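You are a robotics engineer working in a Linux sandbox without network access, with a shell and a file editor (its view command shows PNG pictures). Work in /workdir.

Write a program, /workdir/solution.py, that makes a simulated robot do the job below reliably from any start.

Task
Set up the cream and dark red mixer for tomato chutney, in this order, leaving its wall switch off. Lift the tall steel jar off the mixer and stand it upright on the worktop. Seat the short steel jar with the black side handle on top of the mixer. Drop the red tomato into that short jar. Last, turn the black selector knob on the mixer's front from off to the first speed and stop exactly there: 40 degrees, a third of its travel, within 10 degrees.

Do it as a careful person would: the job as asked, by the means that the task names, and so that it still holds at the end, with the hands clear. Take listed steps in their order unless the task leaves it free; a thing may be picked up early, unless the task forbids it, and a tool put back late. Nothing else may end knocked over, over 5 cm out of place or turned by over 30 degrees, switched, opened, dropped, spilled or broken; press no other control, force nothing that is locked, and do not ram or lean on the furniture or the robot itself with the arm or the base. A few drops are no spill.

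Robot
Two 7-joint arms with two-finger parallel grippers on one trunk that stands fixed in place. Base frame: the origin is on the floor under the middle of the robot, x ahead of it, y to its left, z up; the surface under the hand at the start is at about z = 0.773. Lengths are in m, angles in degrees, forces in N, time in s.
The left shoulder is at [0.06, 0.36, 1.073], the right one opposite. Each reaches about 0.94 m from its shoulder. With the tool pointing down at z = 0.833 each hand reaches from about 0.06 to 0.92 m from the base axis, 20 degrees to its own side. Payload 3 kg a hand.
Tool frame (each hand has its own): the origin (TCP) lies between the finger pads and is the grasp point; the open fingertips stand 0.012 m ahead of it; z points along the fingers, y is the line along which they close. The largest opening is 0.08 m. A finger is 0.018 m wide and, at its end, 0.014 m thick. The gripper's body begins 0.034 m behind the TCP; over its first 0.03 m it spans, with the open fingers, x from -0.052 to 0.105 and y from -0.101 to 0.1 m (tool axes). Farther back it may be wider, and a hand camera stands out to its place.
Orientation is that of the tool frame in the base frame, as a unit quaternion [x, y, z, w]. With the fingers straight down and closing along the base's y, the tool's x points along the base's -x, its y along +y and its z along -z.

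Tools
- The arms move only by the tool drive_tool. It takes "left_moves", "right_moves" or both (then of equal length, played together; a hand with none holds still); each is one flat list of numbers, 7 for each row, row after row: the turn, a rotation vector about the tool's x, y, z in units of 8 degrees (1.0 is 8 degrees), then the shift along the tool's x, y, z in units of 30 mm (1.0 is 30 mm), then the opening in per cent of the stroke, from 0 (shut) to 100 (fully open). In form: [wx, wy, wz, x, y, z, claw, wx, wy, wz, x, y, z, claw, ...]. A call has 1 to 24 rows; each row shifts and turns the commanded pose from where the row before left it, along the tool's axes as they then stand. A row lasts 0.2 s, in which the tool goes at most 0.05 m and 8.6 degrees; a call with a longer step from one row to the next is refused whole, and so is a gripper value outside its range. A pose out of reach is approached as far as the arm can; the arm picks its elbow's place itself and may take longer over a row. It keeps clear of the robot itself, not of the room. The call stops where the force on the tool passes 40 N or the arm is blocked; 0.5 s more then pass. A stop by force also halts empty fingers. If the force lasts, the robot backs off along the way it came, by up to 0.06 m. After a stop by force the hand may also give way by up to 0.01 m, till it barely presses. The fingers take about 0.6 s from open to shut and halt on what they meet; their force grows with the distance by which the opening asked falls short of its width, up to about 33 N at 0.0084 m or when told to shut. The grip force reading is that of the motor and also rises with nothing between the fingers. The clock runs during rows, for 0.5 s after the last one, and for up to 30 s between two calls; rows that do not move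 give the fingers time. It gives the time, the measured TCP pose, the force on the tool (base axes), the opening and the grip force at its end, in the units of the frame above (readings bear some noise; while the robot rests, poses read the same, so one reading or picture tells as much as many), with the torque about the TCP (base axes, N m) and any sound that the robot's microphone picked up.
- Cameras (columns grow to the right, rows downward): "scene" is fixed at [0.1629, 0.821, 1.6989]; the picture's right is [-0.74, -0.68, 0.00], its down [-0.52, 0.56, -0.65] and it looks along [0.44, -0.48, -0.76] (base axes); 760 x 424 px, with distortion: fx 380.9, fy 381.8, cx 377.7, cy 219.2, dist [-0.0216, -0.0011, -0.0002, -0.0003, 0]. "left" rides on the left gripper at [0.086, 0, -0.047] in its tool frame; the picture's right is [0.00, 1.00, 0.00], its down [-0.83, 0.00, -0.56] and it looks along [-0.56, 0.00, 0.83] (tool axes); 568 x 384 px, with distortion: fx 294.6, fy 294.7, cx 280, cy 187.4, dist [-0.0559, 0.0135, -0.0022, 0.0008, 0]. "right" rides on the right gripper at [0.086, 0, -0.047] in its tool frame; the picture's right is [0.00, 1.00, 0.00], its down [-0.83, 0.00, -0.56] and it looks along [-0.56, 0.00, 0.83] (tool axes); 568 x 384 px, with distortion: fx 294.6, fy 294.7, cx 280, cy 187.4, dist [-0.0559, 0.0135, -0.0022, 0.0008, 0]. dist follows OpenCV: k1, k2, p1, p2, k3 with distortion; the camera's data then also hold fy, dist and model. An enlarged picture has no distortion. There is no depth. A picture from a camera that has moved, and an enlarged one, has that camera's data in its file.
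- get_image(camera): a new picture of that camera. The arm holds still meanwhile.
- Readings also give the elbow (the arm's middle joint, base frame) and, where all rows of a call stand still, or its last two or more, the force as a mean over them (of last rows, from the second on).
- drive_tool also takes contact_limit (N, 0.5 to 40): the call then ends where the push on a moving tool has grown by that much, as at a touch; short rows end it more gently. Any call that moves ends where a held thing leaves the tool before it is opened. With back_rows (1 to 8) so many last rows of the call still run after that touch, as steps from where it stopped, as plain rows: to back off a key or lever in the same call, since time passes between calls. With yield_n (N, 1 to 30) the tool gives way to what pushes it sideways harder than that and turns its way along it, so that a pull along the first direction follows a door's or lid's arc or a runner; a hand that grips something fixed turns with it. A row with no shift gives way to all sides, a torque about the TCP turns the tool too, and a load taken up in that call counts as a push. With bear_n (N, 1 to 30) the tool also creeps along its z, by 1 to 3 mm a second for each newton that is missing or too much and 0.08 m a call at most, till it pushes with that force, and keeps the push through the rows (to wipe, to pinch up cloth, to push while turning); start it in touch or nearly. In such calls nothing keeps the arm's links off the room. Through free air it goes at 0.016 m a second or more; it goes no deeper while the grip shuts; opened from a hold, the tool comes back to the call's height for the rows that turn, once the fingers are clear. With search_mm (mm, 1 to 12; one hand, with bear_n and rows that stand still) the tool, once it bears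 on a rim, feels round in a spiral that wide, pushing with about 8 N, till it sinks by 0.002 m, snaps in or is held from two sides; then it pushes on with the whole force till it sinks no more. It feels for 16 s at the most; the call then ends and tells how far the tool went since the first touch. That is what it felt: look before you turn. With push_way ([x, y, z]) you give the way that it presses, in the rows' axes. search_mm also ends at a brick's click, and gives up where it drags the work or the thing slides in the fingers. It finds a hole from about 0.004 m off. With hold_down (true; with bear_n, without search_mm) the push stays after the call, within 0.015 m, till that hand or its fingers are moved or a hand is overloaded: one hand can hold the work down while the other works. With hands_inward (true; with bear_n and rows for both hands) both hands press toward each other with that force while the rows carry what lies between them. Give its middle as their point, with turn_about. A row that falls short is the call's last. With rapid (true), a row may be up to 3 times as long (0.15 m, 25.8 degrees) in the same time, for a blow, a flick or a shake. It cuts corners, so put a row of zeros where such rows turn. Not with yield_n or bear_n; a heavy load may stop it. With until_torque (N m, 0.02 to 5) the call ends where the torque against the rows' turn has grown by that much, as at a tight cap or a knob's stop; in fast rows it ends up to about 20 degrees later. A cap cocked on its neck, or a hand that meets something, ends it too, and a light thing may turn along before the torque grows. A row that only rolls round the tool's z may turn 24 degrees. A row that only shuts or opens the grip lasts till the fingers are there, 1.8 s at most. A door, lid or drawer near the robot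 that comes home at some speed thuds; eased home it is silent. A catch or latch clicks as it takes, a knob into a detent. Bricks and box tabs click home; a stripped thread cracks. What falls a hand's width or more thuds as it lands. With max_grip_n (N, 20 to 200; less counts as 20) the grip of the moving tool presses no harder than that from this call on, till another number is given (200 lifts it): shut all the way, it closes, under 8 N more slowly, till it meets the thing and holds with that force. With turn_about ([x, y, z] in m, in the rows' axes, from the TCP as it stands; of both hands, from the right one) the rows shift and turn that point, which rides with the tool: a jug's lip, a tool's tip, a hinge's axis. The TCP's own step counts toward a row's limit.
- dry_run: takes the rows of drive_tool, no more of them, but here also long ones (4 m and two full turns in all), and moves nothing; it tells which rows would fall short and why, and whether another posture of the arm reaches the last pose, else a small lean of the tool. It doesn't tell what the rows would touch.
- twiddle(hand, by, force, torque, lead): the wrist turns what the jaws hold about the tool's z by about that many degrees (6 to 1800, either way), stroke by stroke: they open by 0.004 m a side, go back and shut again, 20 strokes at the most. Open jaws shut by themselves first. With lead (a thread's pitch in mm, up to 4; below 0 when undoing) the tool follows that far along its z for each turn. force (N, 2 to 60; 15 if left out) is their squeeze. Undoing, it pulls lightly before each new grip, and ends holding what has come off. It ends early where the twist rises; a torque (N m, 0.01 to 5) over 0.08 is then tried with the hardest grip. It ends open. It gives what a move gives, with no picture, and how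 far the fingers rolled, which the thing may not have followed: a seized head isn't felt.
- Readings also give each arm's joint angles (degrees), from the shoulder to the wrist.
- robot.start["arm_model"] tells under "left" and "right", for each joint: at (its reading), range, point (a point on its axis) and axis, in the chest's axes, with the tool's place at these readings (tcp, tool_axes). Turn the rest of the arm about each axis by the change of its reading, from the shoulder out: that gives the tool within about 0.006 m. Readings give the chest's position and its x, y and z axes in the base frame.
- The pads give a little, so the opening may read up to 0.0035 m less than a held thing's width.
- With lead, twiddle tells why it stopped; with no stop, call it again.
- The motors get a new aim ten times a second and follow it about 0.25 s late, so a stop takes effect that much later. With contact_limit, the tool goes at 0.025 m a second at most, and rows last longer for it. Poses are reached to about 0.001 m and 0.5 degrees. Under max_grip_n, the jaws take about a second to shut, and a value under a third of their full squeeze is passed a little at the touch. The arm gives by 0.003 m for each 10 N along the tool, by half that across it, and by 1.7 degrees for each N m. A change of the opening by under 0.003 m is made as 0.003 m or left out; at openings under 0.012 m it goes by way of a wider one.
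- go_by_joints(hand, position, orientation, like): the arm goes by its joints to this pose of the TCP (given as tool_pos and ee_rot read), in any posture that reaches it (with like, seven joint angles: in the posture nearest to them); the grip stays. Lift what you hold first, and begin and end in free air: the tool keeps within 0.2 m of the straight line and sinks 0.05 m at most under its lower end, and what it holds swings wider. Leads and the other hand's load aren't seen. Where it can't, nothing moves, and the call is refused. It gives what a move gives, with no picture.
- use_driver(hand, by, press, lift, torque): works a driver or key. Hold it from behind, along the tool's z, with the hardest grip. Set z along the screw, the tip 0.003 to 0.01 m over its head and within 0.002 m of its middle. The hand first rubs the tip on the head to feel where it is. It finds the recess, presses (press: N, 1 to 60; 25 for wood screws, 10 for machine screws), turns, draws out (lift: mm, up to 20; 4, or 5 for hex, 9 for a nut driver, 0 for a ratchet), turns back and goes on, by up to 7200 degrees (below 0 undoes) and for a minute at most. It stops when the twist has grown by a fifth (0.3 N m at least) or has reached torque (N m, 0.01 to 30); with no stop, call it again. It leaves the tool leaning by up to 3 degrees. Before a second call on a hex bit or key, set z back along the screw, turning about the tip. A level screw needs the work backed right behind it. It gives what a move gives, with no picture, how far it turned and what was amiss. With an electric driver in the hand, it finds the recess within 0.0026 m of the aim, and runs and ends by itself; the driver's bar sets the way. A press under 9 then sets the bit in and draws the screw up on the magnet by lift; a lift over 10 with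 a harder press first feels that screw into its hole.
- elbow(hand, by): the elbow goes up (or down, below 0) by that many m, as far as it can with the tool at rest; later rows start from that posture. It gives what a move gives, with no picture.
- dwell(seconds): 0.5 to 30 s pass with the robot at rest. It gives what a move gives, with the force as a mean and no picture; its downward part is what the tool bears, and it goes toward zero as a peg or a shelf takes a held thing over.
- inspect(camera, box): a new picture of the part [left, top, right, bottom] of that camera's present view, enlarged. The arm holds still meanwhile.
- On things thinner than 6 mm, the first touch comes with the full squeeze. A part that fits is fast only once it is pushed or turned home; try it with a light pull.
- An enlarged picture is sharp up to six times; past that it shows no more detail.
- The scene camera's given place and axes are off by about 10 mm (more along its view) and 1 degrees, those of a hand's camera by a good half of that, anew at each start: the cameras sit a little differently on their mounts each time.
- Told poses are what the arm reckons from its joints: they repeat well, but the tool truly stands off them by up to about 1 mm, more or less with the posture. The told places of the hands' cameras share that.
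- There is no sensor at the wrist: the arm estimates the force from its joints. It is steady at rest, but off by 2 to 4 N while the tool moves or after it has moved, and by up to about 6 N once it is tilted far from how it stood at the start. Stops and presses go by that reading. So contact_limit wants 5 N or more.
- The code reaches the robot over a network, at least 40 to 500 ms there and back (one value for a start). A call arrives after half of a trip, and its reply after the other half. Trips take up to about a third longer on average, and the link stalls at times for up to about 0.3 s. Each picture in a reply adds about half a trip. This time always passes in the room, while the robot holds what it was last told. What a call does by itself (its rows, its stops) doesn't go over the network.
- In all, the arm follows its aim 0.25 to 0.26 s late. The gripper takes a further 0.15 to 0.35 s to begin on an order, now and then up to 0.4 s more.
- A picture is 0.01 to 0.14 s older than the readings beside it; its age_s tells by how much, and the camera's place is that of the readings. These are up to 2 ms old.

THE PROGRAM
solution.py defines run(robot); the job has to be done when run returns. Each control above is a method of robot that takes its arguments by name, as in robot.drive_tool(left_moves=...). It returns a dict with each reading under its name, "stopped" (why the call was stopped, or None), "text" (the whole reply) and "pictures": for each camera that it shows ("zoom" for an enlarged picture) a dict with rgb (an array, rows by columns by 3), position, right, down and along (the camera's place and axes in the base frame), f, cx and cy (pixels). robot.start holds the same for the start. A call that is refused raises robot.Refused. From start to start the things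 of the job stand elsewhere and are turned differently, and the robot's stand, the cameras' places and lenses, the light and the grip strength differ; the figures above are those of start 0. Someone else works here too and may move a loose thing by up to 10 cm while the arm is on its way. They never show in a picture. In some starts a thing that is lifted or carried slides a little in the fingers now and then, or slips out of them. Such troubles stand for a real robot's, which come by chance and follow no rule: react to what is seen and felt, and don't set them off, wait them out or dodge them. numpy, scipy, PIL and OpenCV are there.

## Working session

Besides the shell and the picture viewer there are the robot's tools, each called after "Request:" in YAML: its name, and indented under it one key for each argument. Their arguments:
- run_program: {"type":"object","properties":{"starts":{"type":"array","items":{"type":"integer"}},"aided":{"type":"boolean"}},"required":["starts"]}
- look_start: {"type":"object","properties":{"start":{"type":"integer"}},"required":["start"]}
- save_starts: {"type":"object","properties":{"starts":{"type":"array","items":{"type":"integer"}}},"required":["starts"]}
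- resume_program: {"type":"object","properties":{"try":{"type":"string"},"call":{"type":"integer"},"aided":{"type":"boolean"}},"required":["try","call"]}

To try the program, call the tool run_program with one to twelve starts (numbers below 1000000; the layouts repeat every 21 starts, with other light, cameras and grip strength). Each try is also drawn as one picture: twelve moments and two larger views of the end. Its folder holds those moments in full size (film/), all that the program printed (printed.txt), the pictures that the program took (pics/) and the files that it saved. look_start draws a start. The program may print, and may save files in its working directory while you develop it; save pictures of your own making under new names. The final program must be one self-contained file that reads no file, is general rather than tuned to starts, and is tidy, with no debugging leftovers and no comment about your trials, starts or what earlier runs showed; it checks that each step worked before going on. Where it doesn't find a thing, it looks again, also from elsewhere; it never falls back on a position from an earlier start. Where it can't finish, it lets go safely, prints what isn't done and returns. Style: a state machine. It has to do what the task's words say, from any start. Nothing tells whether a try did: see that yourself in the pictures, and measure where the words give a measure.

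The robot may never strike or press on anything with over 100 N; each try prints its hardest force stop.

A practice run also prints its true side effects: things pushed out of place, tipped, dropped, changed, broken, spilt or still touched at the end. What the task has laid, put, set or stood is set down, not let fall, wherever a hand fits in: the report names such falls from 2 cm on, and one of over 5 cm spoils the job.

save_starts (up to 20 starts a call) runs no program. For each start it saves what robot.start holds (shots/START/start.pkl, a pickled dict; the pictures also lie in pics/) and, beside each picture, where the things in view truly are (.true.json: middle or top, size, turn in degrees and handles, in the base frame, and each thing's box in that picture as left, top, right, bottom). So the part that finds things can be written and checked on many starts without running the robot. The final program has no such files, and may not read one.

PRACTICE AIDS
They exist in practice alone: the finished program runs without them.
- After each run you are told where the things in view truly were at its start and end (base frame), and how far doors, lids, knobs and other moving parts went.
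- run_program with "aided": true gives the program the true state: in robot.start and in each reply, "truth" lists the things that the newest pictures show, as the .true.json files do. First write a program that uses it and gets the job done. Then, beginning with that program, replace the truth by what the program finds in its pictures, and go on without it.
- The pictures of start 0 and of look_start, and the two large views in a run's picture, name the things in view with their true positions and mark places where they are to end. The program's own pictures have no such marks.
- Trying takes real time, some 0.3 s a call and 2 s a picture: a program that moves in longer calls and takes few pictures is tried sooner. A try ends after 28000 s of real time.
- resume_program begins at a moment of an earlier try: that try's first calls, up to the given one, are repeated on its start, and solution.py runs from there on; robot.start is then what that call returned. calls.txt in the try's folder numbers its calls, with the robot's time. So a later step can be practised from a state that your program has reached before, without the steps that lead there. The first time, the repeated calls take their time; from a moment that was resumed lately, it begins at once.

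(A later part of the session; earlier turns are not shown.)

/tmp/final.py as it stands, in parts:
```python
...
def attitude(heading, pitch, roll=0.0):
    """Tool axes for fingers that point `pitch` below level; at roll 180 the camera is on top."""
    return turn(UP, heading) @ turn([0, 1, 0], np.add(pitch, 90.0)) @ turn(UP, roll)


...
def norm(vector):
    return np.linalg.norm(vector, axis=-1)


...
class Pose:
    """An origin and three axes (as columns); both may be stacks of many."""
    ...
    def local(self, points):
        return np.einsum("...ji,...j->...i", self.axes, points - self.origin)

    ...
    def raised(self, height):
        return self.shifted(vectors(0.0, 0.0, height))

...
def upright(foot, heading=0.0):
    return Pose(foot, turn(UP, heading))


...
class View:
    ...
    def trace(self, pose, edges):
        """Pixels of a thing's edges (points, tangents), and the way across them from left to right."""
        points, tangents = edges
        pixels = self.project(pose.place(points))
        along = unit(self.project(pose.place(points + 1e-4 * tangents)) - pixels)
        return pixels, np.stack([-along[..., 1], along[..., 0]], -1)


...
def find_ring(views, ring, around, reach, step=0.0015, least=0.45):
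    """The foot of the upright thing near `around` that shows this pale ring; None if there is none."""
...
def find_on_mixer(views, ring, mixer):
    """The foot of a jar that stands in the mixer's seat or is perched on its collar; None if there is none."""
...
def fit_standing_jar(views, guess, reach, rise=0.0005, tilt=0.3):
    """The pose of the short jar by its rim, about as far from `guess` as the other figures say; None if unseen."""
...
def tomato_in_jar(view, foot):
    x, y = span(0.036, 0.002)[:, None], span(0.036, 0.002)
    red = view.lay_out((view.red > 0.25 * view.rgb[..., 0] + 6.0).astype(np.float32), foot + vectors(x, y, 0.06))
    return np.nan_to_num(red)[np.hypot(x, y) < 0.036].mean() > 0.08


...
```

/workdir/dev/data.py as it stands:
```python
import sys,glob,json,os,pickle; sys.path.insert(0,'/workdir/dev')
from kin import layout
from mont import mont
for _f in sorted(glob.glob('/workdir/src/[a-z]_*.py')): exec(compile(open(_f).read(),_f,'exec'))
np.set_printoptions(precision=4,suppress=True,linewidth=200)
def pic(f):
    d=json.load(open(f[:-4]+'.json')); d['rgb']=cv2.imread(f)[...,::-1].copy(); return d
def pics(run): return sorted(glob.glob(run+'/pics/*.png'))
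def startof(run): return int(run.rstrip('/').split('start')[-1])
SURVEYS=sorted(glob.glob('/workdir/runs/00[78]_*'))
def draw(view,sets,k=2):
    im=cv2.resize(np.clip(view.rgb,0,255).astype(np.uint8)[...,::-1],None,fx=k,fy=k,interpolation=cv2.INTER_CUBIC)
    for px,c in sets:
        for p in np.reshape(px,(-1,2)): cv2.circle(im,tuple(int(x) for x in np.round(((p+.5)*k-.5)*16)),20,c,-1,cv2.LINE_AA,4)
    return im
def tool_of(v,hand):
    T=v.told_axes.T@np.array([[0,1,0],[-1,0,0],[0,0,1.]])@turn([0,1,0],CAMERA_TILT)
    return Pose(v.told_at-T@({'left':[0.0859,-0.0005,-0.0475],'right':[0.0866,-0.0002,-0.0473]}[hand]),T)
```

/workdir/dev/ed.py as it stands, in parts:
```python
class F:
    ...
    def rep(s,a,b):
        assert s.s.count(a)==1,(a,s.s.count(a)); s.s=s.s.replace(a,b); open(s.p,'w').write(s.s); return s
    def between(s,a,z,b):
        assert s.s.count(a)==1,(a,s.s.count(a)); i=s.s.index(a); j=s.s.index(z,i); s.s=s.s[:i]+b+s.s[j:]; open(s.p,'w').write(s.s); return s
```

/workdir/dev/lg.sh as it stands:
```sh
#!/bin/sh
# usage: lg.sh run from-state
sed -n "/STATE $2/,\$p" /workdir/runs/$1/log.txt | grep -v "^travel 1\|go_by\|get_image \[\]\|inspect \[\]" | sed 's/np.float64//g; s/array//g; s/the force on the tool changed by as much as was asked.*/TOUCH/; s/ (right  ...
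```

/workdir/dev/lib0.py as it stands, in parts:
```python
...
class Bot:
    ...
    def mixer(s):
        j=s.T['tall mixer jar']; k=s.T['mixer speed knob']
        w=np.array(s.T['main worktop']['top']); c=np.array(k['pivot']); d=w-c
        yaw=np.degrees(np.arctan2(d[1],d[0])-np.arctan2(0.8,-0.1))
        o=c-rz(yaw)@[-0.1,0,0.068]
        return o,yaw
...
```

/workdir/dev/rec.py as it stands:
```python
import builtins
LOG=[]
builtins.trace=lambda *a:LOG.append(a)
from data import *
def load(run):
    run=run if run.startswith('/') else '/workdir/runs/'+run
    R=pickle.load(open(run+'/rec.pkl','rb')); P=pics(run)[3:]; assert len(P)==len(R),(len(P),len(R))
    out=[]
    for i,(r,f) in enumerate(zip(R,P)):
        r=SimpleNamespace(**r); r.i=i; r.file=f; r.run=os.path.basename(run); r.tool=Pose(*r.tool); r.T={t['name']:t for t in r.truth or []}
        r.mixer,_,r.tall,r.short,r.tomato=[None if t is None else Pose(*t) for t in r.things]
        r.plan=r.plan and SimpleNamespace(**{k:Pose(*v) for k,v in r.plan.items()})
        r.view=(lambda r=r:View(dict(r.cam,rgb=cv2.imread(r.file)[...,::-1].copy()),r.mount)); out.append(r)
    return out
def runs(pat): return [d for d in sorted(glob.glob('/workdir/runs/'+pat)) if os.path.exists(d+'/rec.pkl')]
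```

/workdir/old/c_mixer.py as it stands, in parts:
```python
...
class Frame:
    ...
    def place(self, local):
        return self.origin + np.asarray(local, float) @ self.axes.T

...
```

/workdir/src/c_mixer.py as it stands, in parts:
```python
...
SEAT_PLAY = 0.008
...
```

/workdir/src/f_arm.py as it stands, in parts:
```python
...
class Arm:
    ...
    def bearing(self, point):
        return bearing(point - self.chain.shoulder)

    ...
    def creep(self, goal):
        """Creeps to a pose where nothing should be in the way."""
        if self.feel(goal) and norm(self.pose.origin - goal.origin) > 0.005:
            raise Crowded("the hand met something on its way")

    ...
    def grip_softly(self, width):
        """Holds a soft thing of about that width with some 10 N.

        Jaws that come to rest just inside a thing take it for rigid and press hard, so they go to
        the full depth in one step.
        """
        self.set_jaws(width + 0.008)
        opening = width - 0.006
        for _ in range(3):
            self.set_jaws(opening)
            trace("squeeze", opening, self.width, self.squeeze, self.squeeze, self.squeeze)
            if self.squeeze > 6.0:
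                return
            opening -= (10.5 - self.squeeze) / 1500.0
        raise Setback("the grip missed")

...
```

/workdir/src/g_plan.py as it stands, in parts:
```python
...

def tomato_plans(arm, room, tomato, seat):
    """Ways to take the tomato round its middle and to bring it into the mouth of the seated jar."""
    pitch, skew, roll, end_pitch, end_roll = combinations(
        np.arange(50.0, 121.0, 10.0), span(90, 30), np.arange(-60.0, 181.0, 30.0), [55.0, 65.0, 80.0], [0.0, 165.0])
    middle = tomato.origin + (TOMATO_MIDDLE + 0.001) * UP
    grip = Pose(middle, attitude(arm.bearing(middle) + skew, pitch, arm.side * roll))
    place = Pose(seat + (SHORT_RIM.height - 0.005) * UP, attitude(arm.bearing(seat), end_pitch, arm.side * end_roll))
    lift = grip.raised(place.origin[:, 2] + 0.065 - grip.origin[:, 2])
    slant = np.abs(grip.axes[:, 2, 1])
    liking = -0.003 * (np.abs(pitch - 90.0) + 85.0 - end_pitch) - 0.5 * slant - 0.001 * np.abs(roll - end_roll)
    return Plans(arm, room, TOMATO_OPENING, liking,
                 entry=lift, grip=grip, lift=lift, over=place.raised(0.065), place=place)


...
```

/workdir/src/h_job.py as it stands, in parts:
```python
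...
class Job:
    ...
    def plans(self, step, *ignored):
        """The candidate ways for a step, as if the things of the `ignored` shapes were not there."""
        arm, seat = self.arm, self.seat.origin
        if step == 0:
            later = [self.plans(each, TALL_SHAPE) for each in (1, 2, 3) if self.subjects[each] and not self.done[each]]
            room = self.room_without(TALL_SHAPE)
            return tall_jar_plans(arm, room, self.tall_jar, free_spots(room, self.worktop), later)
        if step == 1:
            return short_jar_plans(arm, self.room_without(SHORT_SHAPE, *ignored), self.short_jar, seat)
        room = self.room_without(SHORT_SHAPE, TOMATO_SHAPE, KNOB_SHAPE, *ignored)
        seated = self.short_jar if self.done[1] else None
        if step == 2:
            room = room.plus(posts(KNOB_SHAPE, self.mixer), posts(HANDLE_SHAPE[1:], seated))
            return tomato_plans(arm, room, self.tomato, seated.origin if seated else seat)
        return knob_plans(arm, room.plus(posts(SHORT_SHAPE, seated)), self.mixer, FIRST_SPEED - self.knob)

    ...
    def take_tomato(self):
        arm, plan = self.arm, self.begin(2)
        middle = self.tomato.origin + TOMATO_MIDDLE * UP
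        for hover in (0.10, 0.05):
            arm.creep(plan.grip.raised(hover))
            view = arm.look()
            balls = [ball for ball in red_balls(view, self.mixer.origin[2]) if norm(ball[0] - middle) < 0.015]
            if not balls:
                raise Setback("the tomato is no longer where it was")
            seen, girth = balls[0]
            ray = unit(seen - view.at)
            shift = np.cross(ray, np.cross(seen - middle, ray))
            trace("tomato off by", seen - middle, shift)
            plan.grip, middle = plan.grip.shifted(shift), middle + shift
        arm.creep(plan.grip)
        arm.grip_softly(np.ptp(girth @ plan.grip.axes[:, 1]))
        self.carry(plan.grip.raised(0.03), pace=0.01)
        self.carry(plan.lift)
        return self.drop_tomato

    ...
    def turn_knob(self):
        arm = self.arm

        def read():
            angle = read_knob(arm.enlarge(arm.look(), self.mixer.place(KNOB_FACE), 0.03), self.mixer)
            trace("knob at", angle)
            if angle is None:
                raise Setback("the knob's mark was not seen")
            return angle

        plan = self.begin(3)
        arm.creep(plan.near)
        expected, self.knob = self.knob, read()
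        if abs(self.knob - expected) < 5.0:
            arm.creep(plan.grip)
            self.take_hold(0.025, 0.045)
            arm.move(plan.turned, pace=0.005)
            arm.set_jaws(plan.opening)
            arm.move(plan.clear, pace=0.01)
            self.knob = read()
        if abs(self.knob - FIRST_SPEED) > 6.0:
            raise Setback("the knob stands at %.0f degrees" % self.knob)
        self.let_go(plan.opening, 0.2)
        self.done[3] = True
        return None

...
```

```bash
cd /workdir && cat runs/051_start90/printed.txt; grep -c . runs/051_*/calls.txt; dev/lg.sh 051_start90 seat_short_jar 75 170 | grep -v "^ring\|^plans\|  drive"; cat runs/051_*/printed.txt
```

```text
runs/051_start80/calls.txt:157
runs/051_start81/calls.txt:156
runs/051_start82/calls.txt:155
runs/051_start83/calls.txt:192
runs/051_start87/calls.txt:157
runs/051_start88/calls.txt:256
runs/051_start89/calls.txt:156
runs/051_start90/calls.txt:196
runs/051_start91/calls.txt:155
runs/051_start92/calls.txt:157
runs/051_start93/calls.txt:183
runs/051_start97/calls.txt:127
STATE seat_short_jar
  pic 26 get_image [('small mixer jar', [0.828, -0.089, 1.047], -170.0, 5, None, [0.99, 1.105])]
fit 1.6182 [0.8064] [0.833]
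held [ 0.0138 -0.0388  0.0592] 3.8535 -172.4798 moved [-0.0005 -0.0072 -0.0009]
  pic 27 get_image [('small mixer jar', [0.824, -0.077, 1.047], -170.0, 1, None, [0.993, 1.102])]
fit 1.5153 [0.8043] [0.7278]
held [ 0.0114 -0.0224  0.0594] 0.3726 -172.3096 moved [ 0.0002  0.0003 -0.0008]
short jar down 0.0048
  pic 28 get_image [('small mixer jar', [0.812, -0.055, 0.994], -170.0, 1, None, [0.94, 1.047])]
fit 1.4019 [0.7913] [0.635]
held [ 0.0004 -0.0019  0.0051] 0.5884 -172.4448 moved [-0.0011 -0.0016 -0.0002]
STATE inspect_mixer
  pic 29 get_image [('tall mixer jar', [0.523, 0.125, 0.866], 0.0, 0, None, [0.781, 0.951]), ('small mixer jar', [0.811, -0.055, 0.993], -170.0, 0, None, [0.941, 1.046]),
  pic 30 get_image [('tall mixer jar', [0.523, 0.125, 0.866], 0.0, 0, None, [0.781, 0.951]), ('small mixer jar', [0.811, -0.055, 0.993], -170.0, 0, None, [0.941, 1.046]),
red share 0.0
on mixer None [True, np.True_, np.False_, False] (([ 0.0008, -0.0008,  0.    ]), (0.0))
STATE survey
survey [True, np.True_, np.False_, False] [(([-0.3229,  0.2005,  0.    ]), (0.22889203890326668)), (([ 0.0008, -0.0008,  0.16  ]), (-170.0)), (([-0.4774,  0.2531,  0.    
STATE take_tomato
plan drop the tomato into the short jar 3024 -0.3999 30.8598 0.9213 0.6875 [('grip', (90.0), (-58.0)), ('place', (65.0), (-82.0))]
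  pic 37 get_image [('ripe tomato', [0.342, 0.166, 0.799], 113.0, 22, None, [0.764, 0.833])]
tomato off by [ 0.0021 -0.0004  0.    ] [ 0.0018 -0.0006 -0.0007]
  pic 38 get_image [('ripe tomato', [0.342, 0.166, 0.799], 113.0, 22, None, [0.764, 0.833])]
tomato off by [0.0016 0.0005 0.0007] [ 0.0007 -0.0001 -0.0005]
squeeze 0.0465 0.0483 11.2 11.2 11.2
STATE drop_tomato
    off [-1.3  0.4  0.8] [ 0.  -0.2 -0.1]
    off [-1.4  1.   0.3] [ 0.  -0.3 -0.1]
STATE inspect_mixer
  pic 39 get_image [('tall mixer jar', [0.523, 0.125, 0.866], 0.0, 0, None, [0.781, 0.951]), ('small mixer jar', [0.811, -0.058, 0.993], -169.0, 0, None, [0.941, 1.046]),
  pic 40 get_image [('tall mixer jar', [0.523, 0.125, 0.866], 0.0, 0, None, [0.781, 0.951]), ('small mixer jar', [0.811, -0.058, 0.993], -169.0, 0, None, [0.941, 1.046]),
standing 0.8104 [ 0.0066  0.0016 -0.0233 -0.0139 -0.0871]
on mixer None [True, np.False_, np.False_, False] (([ 0.    , -0.002 , -0.0013]), (0.08820999623810098))
STATE survey
survey [True, np.False_, np.False_, False] [(([-0.3229,  0.2007,  0.    ]), (0.22889203890326668)), (([ 0.    , -0.002 ,  0.1587]), (-169.999968439438)), None]
STATE take_short_jar
Setback in drop_tomato: a move was stopped
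Setback in drop_tomato: a move was stopped
Setback in take_tomato: the load was lost
Setback in take_tomato: the load was lost
Setback in take_short_jar: the short jar is no longer where it was
Setback in take_tall_jar: a move was stopped
Setback in stand_tall_jar: a move was stopped
Setback in survey: nothing was found to stand the tall jar on the worktop
Setback in survey: nothing was found to stand the tall jar on the worktop
Setback in survey: nothing was found to stand the tall jar on the worktop
Setback in survey: nothing was found to stand the tall jar on the worktop
Not done: stand the tall jar on the worktop
Not done: seat the short jar on the mixer
Not done: drop the tomato into the short jar
Not done: turn the knob to the first speed
```

```bash
cd /workdir && dev/lg.sh 051_start90 drop_tomato 70 170 | grep -v "^plans\|  drive\|  pic"; sed -n 1,150p src/d_things.py; cd dev; cat > /tmp/t5.py <<'E'
from rec import *
R=load('051_start90'); cv2.imwrite('/tmp/m.png',np.hstack([cv2.imread(R[i].file) for i in (39,40)]))
E
PYTHONPATH=.:$PYTHONPATH python /tmp/t5.py
```

```text
STATE drop_tomato
    off [-1.3  0.4  0.8] [ 0.  -0.2 -0.1]
    off [-1.4  1.   0.3] [ 0.  -0.3 -0.1]
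STATE inspect_mixer
ring 0.0675 0.17
ring 0.0675 0.18
ring 0.055 0.43
ring 0.055 0.47
standing 0.8104 [ 0.0066  0.0016 -0.0233 -0.0139 -0.0871]
on mixer None [True, np.False_, np.False_, False] (([ 0.    , -0.002 , -0.0013]), (0.08820999623810098))
STATE survey
ring 0.0675 0.86
survey [True, np.False_, np.False_, False] [(([-0.3229,  0.2007,  0.    ]), (0.22889203890326668)), (([ 0.    , -0.002 ,  0.1587]), (-169.999968439438)), None]
STATE take_short_jar
plan seat the short jar on the mixer 1820 -0.1782 33.8876 2.5443 5.9423 [('grip', (65.0), (-83.0)), ('place', (65.0), (-108.0))]
standing 0.6415 [-0.0006 -0.0002  0.0025 -0.1421  0.8897]
standing 0.6632 [ 0.0023  0.0003  0.0009 -0.0576  1.5345]
STATE seat_short_jar
fit 1.5606 [0.7362] [0.8316]
held [ 0.0163 -0.0378  0.058 ] 2.797 165.4124 moved [-0.0028 -0.0055 -0.0036]
fit 1.4579 [0.7343] [0.7344]
held [ 0.0107 -0.0224  0.0589] 0.2517 165.4371 moved [ 0.0001 -0.     -0.0008]
short jar down 0.0039
fit 1.3713 [0.695] [0.6838]
held [ 0.0018 -0.0022  0.0026] 1.4329 165.1938 moved [-0.002  -0.0013 -0.0023]
STATE inspect_mixer
ring 0.0675 0.18
ring 0.0675 0.2
ring 0.055 0.46
red share 0.3054
on mixer None [True, np.True_, np.True_, False] (([ 0.0015, -0.0009,  0.    ]), (0.0))
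STATE survey
ring 0.0675 0.87
survey [True, np.True_, np.True_, False] [(([-0.3229,  0.2008,  0.    ]), (0.22889203890326668)), (([ 0.0015, -0.0009,  0.16  ]), (156.0)), None]


# ---------------------------------------------------------------- jars, tomato and knob
# A jar's pose has the origin at its foot and the x axis towards its handle.

SHORT_RIM, TALL_RIM = Ring(0.055, 0.105), Ring(0.0675, 0.169)
RIM_OUTSIDE = Ring(0.055, 0.102), SHORT_RIM
RIM_INSIDE = Ring(0.0515, 0.105), Ring(0.0515, 0.104)
BLACK_FOOT = Ring(0.052, 0.0), Ring(0.0525, 0.03)
WALL_RADIUS = 0.05
LID_DOME = 0.189
TOMATO_RADIUS = 0.0265
TOMATO_MIDDLE = 0.0185


def find_ring(views, ring, around, reach, step=0.0015, least=0.45):
    """The foot of the upright thing near `around` that shows this pale ring; None if there is none."""
    offsets = vectors(span(reach[0] + ring.radius, step)[:, None], span(reach[1] + ring.radius, step), 0.0)
    grid = around.place(offsets) + ring.height * UP
    spokes = vectors(span(ring.radius + 0.004, step)[:, None], span(ring.radius + 0.004, step), 0.0)
    edge = np.exp(-0.5 * ((norm(spokes) - ring.radius - 0.0005) / 0.001) ** 2)
    band = np.abs(norm(spokes) - ring.radius + 0.005) < 0.003
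    scores = []
    for view in views:
        pale = blur(np.log(view.rgb.min(2) + 15.0), max(0.5 * step * view.scale(grid.mean((0, 1))), 0.5))
        slope = np.stack(np.gradient(blur(view.lay_out(pale, grid), 0.0015 / step), step), -1)
        slope = np.nan_to_num(slope / (norm(slope)[..., None] + 20.0))
        outward = sum(cv2.filter2D(slope[..., k], -1, edge * unit(spokes)[..., k] / edge.sum()) for k in (0, 1))
        tint = np.nan_to_num(view.lay_out(np.ptp(view.rgb, axis=2) / (view.rgb.max(2) + 20.0), grid))
        scores.append(-outward - cv2.filter2D(np.maximum(tint - 0.15, 0), -1, 1.5 * band / band.sum()))
    score = np.sort(scores, 0)[-3:].mean(0)
    trace("ring", ring.radius, round(float(score.max()), 2))
    if score.max() < least:
        return None
    peak = norm(offsets - offsets.reshape(-1, 3)[score.argmax()]) < 0.005
    return around.place(np.average(offsets[peak], 0, np.maximum(score[peak] - 0.85 * score.max(), 0)))


def find_on_mixer(views, ring, mixer):
    """The foot of a jar that stands in the mixer's seat or is perched on its collar; None if there is none."""
    seat = mixer.raised(SEAT_HEIGHT)
    foot = find_ring(views, ring, seat, (0.012, 0.012))
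    if foot is not None and norm(foot - seat.origin) < SEAT_PLAY:
        return foot
    return find_ring(views, ring, mixer.raised(COLLAR_TOP), (0.07, 0.07))


def find_handle(views, foot):
    """The heading of the short jar's handle, from its two edges and those of the blade in line with it."""
    headings = np.arange(0.0, 360.0, 2.0)
    bars = [(np.arange(0.060, 0.095, 0.003), 0.0072, 0.088), (span(0.026, 0.002), 0.0045, 0.038)]
    score = 0.0
    for view in views:
        shade = blur(view.shade, max(0.0005 * view.scale(foot), 0.6))
        for radii, half_width, height in bars:
            sides = np.multiply.outer([half_width - 0.0015, half_width + 0.0015], [-1.0, 1.0])
            points = vectors(radii[:, None], sides[..., None, None], height)
            inner, outer = sample(shade, view.project(upright(foot, headings).place(points)))
            left, right = np.abs(np.tanh((outer - inner) / 0.15).mean(1))
            score = score + np.sqrt(left * right) + 0.25 * (left + right)
    return headings[score.argmax()]


def outline(camera, if_facing, if_averted):
    """The outline of a band between two rings, as seen from `camera` in the band's own axes."""
    (first, tangents), (second, _) = circle(*if_facing), circle(*if_averted)
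    outward = np.cross(tangents, second - first) * (if_averted.height - if_facing.height)
    return np.where((outward * (camera - first)).sum(1, keepdims=True) > 0, first, second), tangents


def rim_match(view, jars, gap):
    """How well each of many poses of the short jar puts its rolled rim on a bright band of the picture."""
    camera = jars.local(view.at).mean(0)
    score = 0.0
    for band, weight in ((RIM_OUTSIDE, -0.55), (RIM_INSIDE, 0.45)):
        points, tangents = outline(camera, *band)
        shown = view.inside(view.project(jars[:20, None].place(points))).any(0)
        pixels, across = view.trace(jars[:, None], (points[shown], tangents[shown]))
        seen = view.inside(pixels)
        steps = np.tanh(step_across(view.shade, pixels, across, gap) / 0.5)
        score = score + weight * (steps * seen).sum(1) / (seen.sum(1) + 2.0)
    return score


def foot_match(view, light, jars, gap):
    """How well each of many poses of the short jar puts its foot on the border between black and the mixer."""
    camera = jars.local(view.at).mean(0)
    points, tangents = outline(camera, *BLACK_FOOT)
    near = np.abs(wrap(bearing(points) - bearing(camera))) < 45.0
    pixels, across = view.trace(jars[:, None], (points[near], tangents[near]))
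    return np.tanh(step_across(light, pixels, across, gap) / 0.8).mean(1)


def search(rate, spread, count):
    """The numbers that `rate` likes best, and their score, by a random search that narrows down."""
    random = np.random.default_rng(0)
    trials = random.normal(0.0, spread, (count, len(spread)))
    for gap in np.geomspace(3.5, 1.3, 16):
        score = rate(trials, gap)
        best = trials[np.argsort(-score)[:60]]
        steps = random.multivariate_normal(0 * best[0], 0.6 * np.cov(best.T) + np.diag(spread) ** 2 / 2000.0, 600)
        trials = np.r_[best, best[random.integers(30, size=len(steps))] + steps]
    return best[:10].mean(0), score.max()


def fit_held_jar(views, tool, guess):
    """The pose of the short jar over the mixer, where it may have slid and swung in the fingers; None if unseen.

    `tool` goes with the last view. The others only fill in the shadows behind the jar's foot.
    """
    view = views[-1]
    light = np.log(np.clip(np.max([each.rgb[..., 0] + each.red for each in views], 0), 30.0, 140.0))
    across, axis = tool.axes[:, 1], guess.axes[:, 2]
    along = unit(np.cross(across, axis))

    def moved(x):
        swing = turn(across, x[..., 0]) @ turn(along, x[..., 1])
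        return guess.shifted(x[..., 2:] @ [axis, along, across]).turned(swing, tool.origin)

    def rate(trials, gap):
        jars = moved(trials)
        wall, lean = norm(jars.local(tool.origin)[:, :2]) - WALL_RADIUS, jars.axes[..., 2] @ across
        strain = (wall / 0.002) ** 2 + (lean / 0.08) ** 2
        return rim_match(view, jars, 2.0 * gap) + foot_match(view, light, jars, 1.2 * gap) - 0.02 * strain

    x, score = search(rate, [9.0, 3.5, 0.008, 0.005, 0.001], 20000)
    trace("fit", score, rim_match(view, moved(x)[None], 2.6), foot_match(view, light, moved(x)[None], 1.5))
    return moved(x) if score > 0.6 else None


def fit_standing_jar(views, guess, reach, rise=0.0005, tilt=0.3):
    """The pose of the short jar by its rim, about as far from `guess` as the other figures say; None if unseen."""
    def moved(x):
        swing = turn([1, 0, 0], x[..., 3]) @ turn([0, 1, 0], x[..., 4])
        return guess.turned(swing, guess.place(SHORT_RIM.height * UP)).shifted(x[..., :3])

    def rate(trials, gap):
        return np.mean([rim_match(view, moved(trials), gap) for view in views], 0) - 0.0001 * moved(trials).tilt ** 2

    x, score = search(rate, [reach, reach, rise, tilt, tilt], 6000)
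    trace("standing", score, x)
    return moved(x) if score > 0.35 else None


def tomato_red(view):
    red, green, blue = np.moveaxis(blur(view.rgb, 0.8), -1, 0)
    return (red > 1.55 * np.maximum(green, blue) + 8.0) & (np.abs(green - blue - 0.06 * red) < 0.17 * red)


def red_balls(view, worktop):
```

View /tmp/m.png

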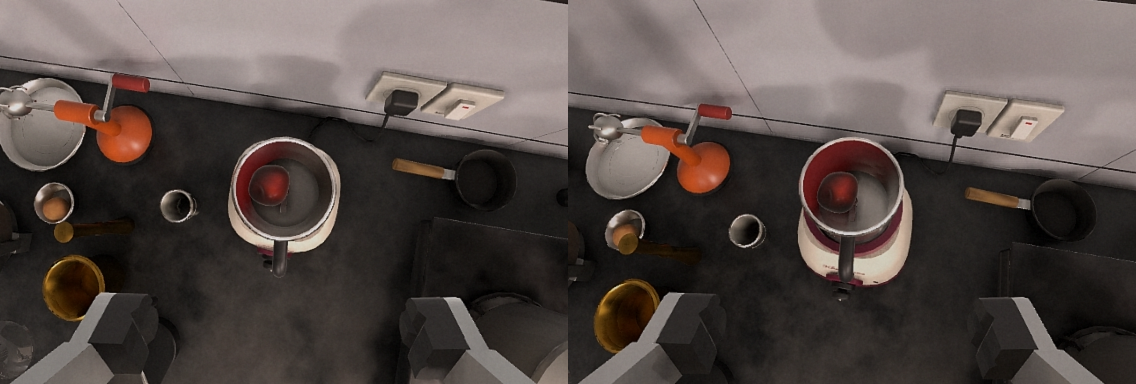

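```bash
cd /workdir/dev; grep -n SEAT_PLAY ../src/*.py | head -2; cat > t_seat.py <<'E'
from rec import *
from multiprocessing import Pool
def job(d):
    try: R=load(d)
    except Exception: return []
    out=[]
    I=[r for r in R if r.state=='inspect_mixer']
    for a,b in list(zip(I[::2],I[1::2]))[1:]:
        seat=a.mixer.raised(SEAT_HEIGHT); T=a.T
        on=lambda n:n in T and T[n]['centre'][2]>seat.origin[2]
        if on('tall mixer jar'): continue
        views=[a.view(),b.view()]; LOG.clear()
        foot=find_ring(views,SHORT_RIM,seat,(0.012,0.012),least=0)
        j=fit_standing_jar(views,seat.raised(0.012),0.02,0.01,8.0)
        out.append((a.run,a.i,on('small mixer jar'),LOG[0][2],LOG[1][1],None if j is None else np.r_[1000*seat.local(j.origin),j.tilt]))
    return out
if __name__=='__main__':
    with Pool(2) as p: O=sum(p.map(job,sum((runs(x) for x in sys.argv[1:]),[])),[])
    pickle.dump(O,open('/tmp/seat.pkl','wb'))
    for on in (False,True):
        S=[o for o in O if o[2]==on]; print(on,len(S),'ring',np.percentile([o[3] for o in S],[0,5,50,95,100]),'fit',np.percentile([o[4] for o in S],[0,5,50,95,100]))
    X=np.array([o[5] for o in O if o[2] and o[5] is not None]); print(np.percentile(np.c_[norm(X[:,:2]),X[:,2:]],[0,5,50,95,100],axis=0))
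E
time OMP_NUM_THREADS=1 python t_seat.py '047*' '048*' '051*'
```

```text
../src/c_mixer.py:7:SEAT_PLAY = 0.008
../src/d_things.py:43:    if foot is not None and norm(foot - seat.origin) < SEAT_PLAY:
False 39 ring [0.18 0.2  0.25 0.29 0.29] fit [0.1697 0.1807 0.1956 0.212  0.2168]
True 81 ring [0.43 0.54 0.69 0.76 0.79] fit [0.6495 0.6909 0.7664 0.8348 0.872 ]
[[ 0.5002 -2.9942  0.115 ]
 [ 0.9447 -2.7716  0.215 ]
 [ 2.6425 -1.7265  0.7851]
 [ 5.1002 -0.7011  1.5012]
 [ 5.379   2.2194  1.9893]]
real	1m28.945s
user	2m38.314s
sys	0m3.956s
```

```bash
cd /workdir/dev; cat > /tmp/e.py <<'E'
from ed import F
F('h_job.py').between('        tall = find_on_mixer(views, TALL_RIM, self.mixer)\n','        trace("on mixer"','''        tall, short = find_on_mixer(views, TALL_RIM, self.mixer), None
        if tall is None:
            foot = find_on_mixer(views, SHORT_RIM, self.mixer)
            short = fit_standing_jar(views, self.seat.raised(0.012) if foot is None else upright(foot), 0.02, 0.01, 8.0)
        self.done[1] = short is not None and norm(short.origin - self.seat.origin) < SEAT_PLAY and short.tilt < 5.0
        self.done[2] = self.done[1] and tomato_in_jar(views[0], short.origin)
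''')
E
cat ed.py
```

```text
class F:
    def __init__(s,p): s.p='/workdir/src/'+p; s.s=open(s.p).read()
    def rep(s,a,b):
        assert s.s.count(a)==1,(a,s.s.count(a)); s.s=s.s.replace(a,b); open(s.p,'w').write(s.s); return s
    def between(s,a,z,b):
        assert s.s.count(a)==1,(a,s.s.count(a)); i=s.s.index(a); j=s.s.index(z,i); s.s=s.s[:i]+b+s.s[j:]; open(s.p,'w').write(s.s); return s
```

```bash
cd /workdir/dev; cat > /tmp/e.py <<'E'
from ed import F
(F('h_job.py').between('        tall = find_on_mixer(views, TALL_RIM, self.mixer)\n','        trace("on mixer"','''        tall, short = find_on_mixer(views, TALL_RIM, self.mixer), None
        if tall is None:
            foot = find_on_mixer(views, SHORT_RIM, self.mixer)
            guess = self.seat.raised(0.012) if foot is None else upright(foot)
            short = fit_standing_jar(views, guess, 0.02, 0.01, 8.0)
        self.done[1] = short is not None and norm(short.origin - self.seat.origin) < SEAT_PLAY and short.tilt < 5.0
        self.done[2] = self.done[1] and tomato_in_jar(views[0], short.origin)
''')
.rep('''        arm, seat = self.arm, self.seat.origin
''','''        arm = self.arm
''')
.rep('self.short_jar, seat)','self.short_jar, self.seat.origin)')
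.rep('seated.origin if seated else seat)','(seated or self.seat).place(SHORT_RIM.height * UP))')
.rep('''        middle = self.tomato.origin + TOMATO_MIDDLE * UP
''','''        middle, widths = self.tomato.origin + TOMATO_MIDDLE * UP, []
''')
.rep('''middle + shift
        arm.creep(plan.grip)
        arm.grip_softly(np.ptp(girth @ plan.grip.axes[:, 1]))
''','''middle + shift
            widths.append(np.ptp(girth @ plan.grip.axes[:, 1]))
        arm.creep(plan.grip)
        arm.grip_softly(np.mean(widths))
'''))
(F('g_plan.py').rep('def tomato_plans(arm, room, tomato, seat):','def tomato_plans(arm, room, tomato, mouth):')
.rep('Pose(seat + (SHORT_RIM.height - 0.005) * UP, attitude(arm.bearing(seat), end_pitch','Pose(mouth - 0.003 * UP, attitude(arm.bearing(mouth), end_pitch'))
F('c_mixer.py').rep('SEAT_PLAY = 0.008','SEAT_PLAY = 0.009')
(F('f_arm.py').rep('with some 10 N','with some 12 N').rep('opening = width - 0.006','opening = width - 0.0082')
.rep('(10.5 - self.squeeze) / 1500.0','(11.0 - self.squeeze) / 1700.0'))
E
PYTHONPATH=.:$PYTHONPATH python /tmp/e.py; cd ..; ./build.sh; for d in runs/048* runs/051*; do sed -n '/STATE drop_tomato/,/STATE inspect/p' $d/log.txt | grep -c "off \[" ; done | tr '\n' ' '; dev/lg.sh 051_start90 drop_tomato 12 150
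```

```text
0 1 0 1 3 1 0 0 0 1 0 0 0 0 0 0 4 2 0 2 0 1 0 0 STATE drop_tomato
  drive r t 222.4 [0.5879, 0.0579, 1.1044] F [1.1, 0.2, 0.0] w 0.0483 g 11.2 q [49, 14, -11, 99, 0, 55, -161] 
  drive r t 226.1 [0.8355, -0.0513, 1.1044] F [-0.1, 1.2, 0.7] w 0.0483 g 10.8 q [30, 44, -13, 58, 11, 55, -170] 
  drive r t 230.9 [0.8359, -0.0511, 1.0394] F [1.1, -0.2, 1.1] w 0.0483 g 11.8 q [31, 45, -14, 65, 13, 46, -171] 
  drive r t 232.3 [0.8355, -0.0503, 1.0412] F [2.1, 1.1, 4.4] w 0.0589 g 0.0 q [31, 45, -14, 65, 13, 46, -171] 
  drive r t 234.4 [0.8355, -0.0514, 1.0705] F [2.3, 0.3, -0.3] w 0.0591 g 0.1 q [30, 44, -14, 63, 13, 50, -170] 
    off [-1.3  0.4  0.8] [ 0.  -0.2 -0.1]
  drive r t 235.6 [0.8354, -0.0508, 1.12] F [1.0, -0.4, 1.1] w 0.0591 g 0.1 q [30, 44, -14, 55, 12, 57, -169] 
    off [-1.4  1.   0.3] [ 0.  -0.3 -0.1]
STATE inspect_mixer
  drive r t 237.1 [0.8352, -0.0507, 1.1204] F [1.1, -0.3, 0.7] w 0.0799 g 0.1 q [30, 44, -14, 55, 12, 57, -169] 
  pic 39 get_image [('tall mixer jar', [0.523, 0.125, 0.866], 0.0, 0, None, [0.781, 0.951]), ('small mixer jar', [0.811, -0.058, 0.993], -169.0, 0, No
```

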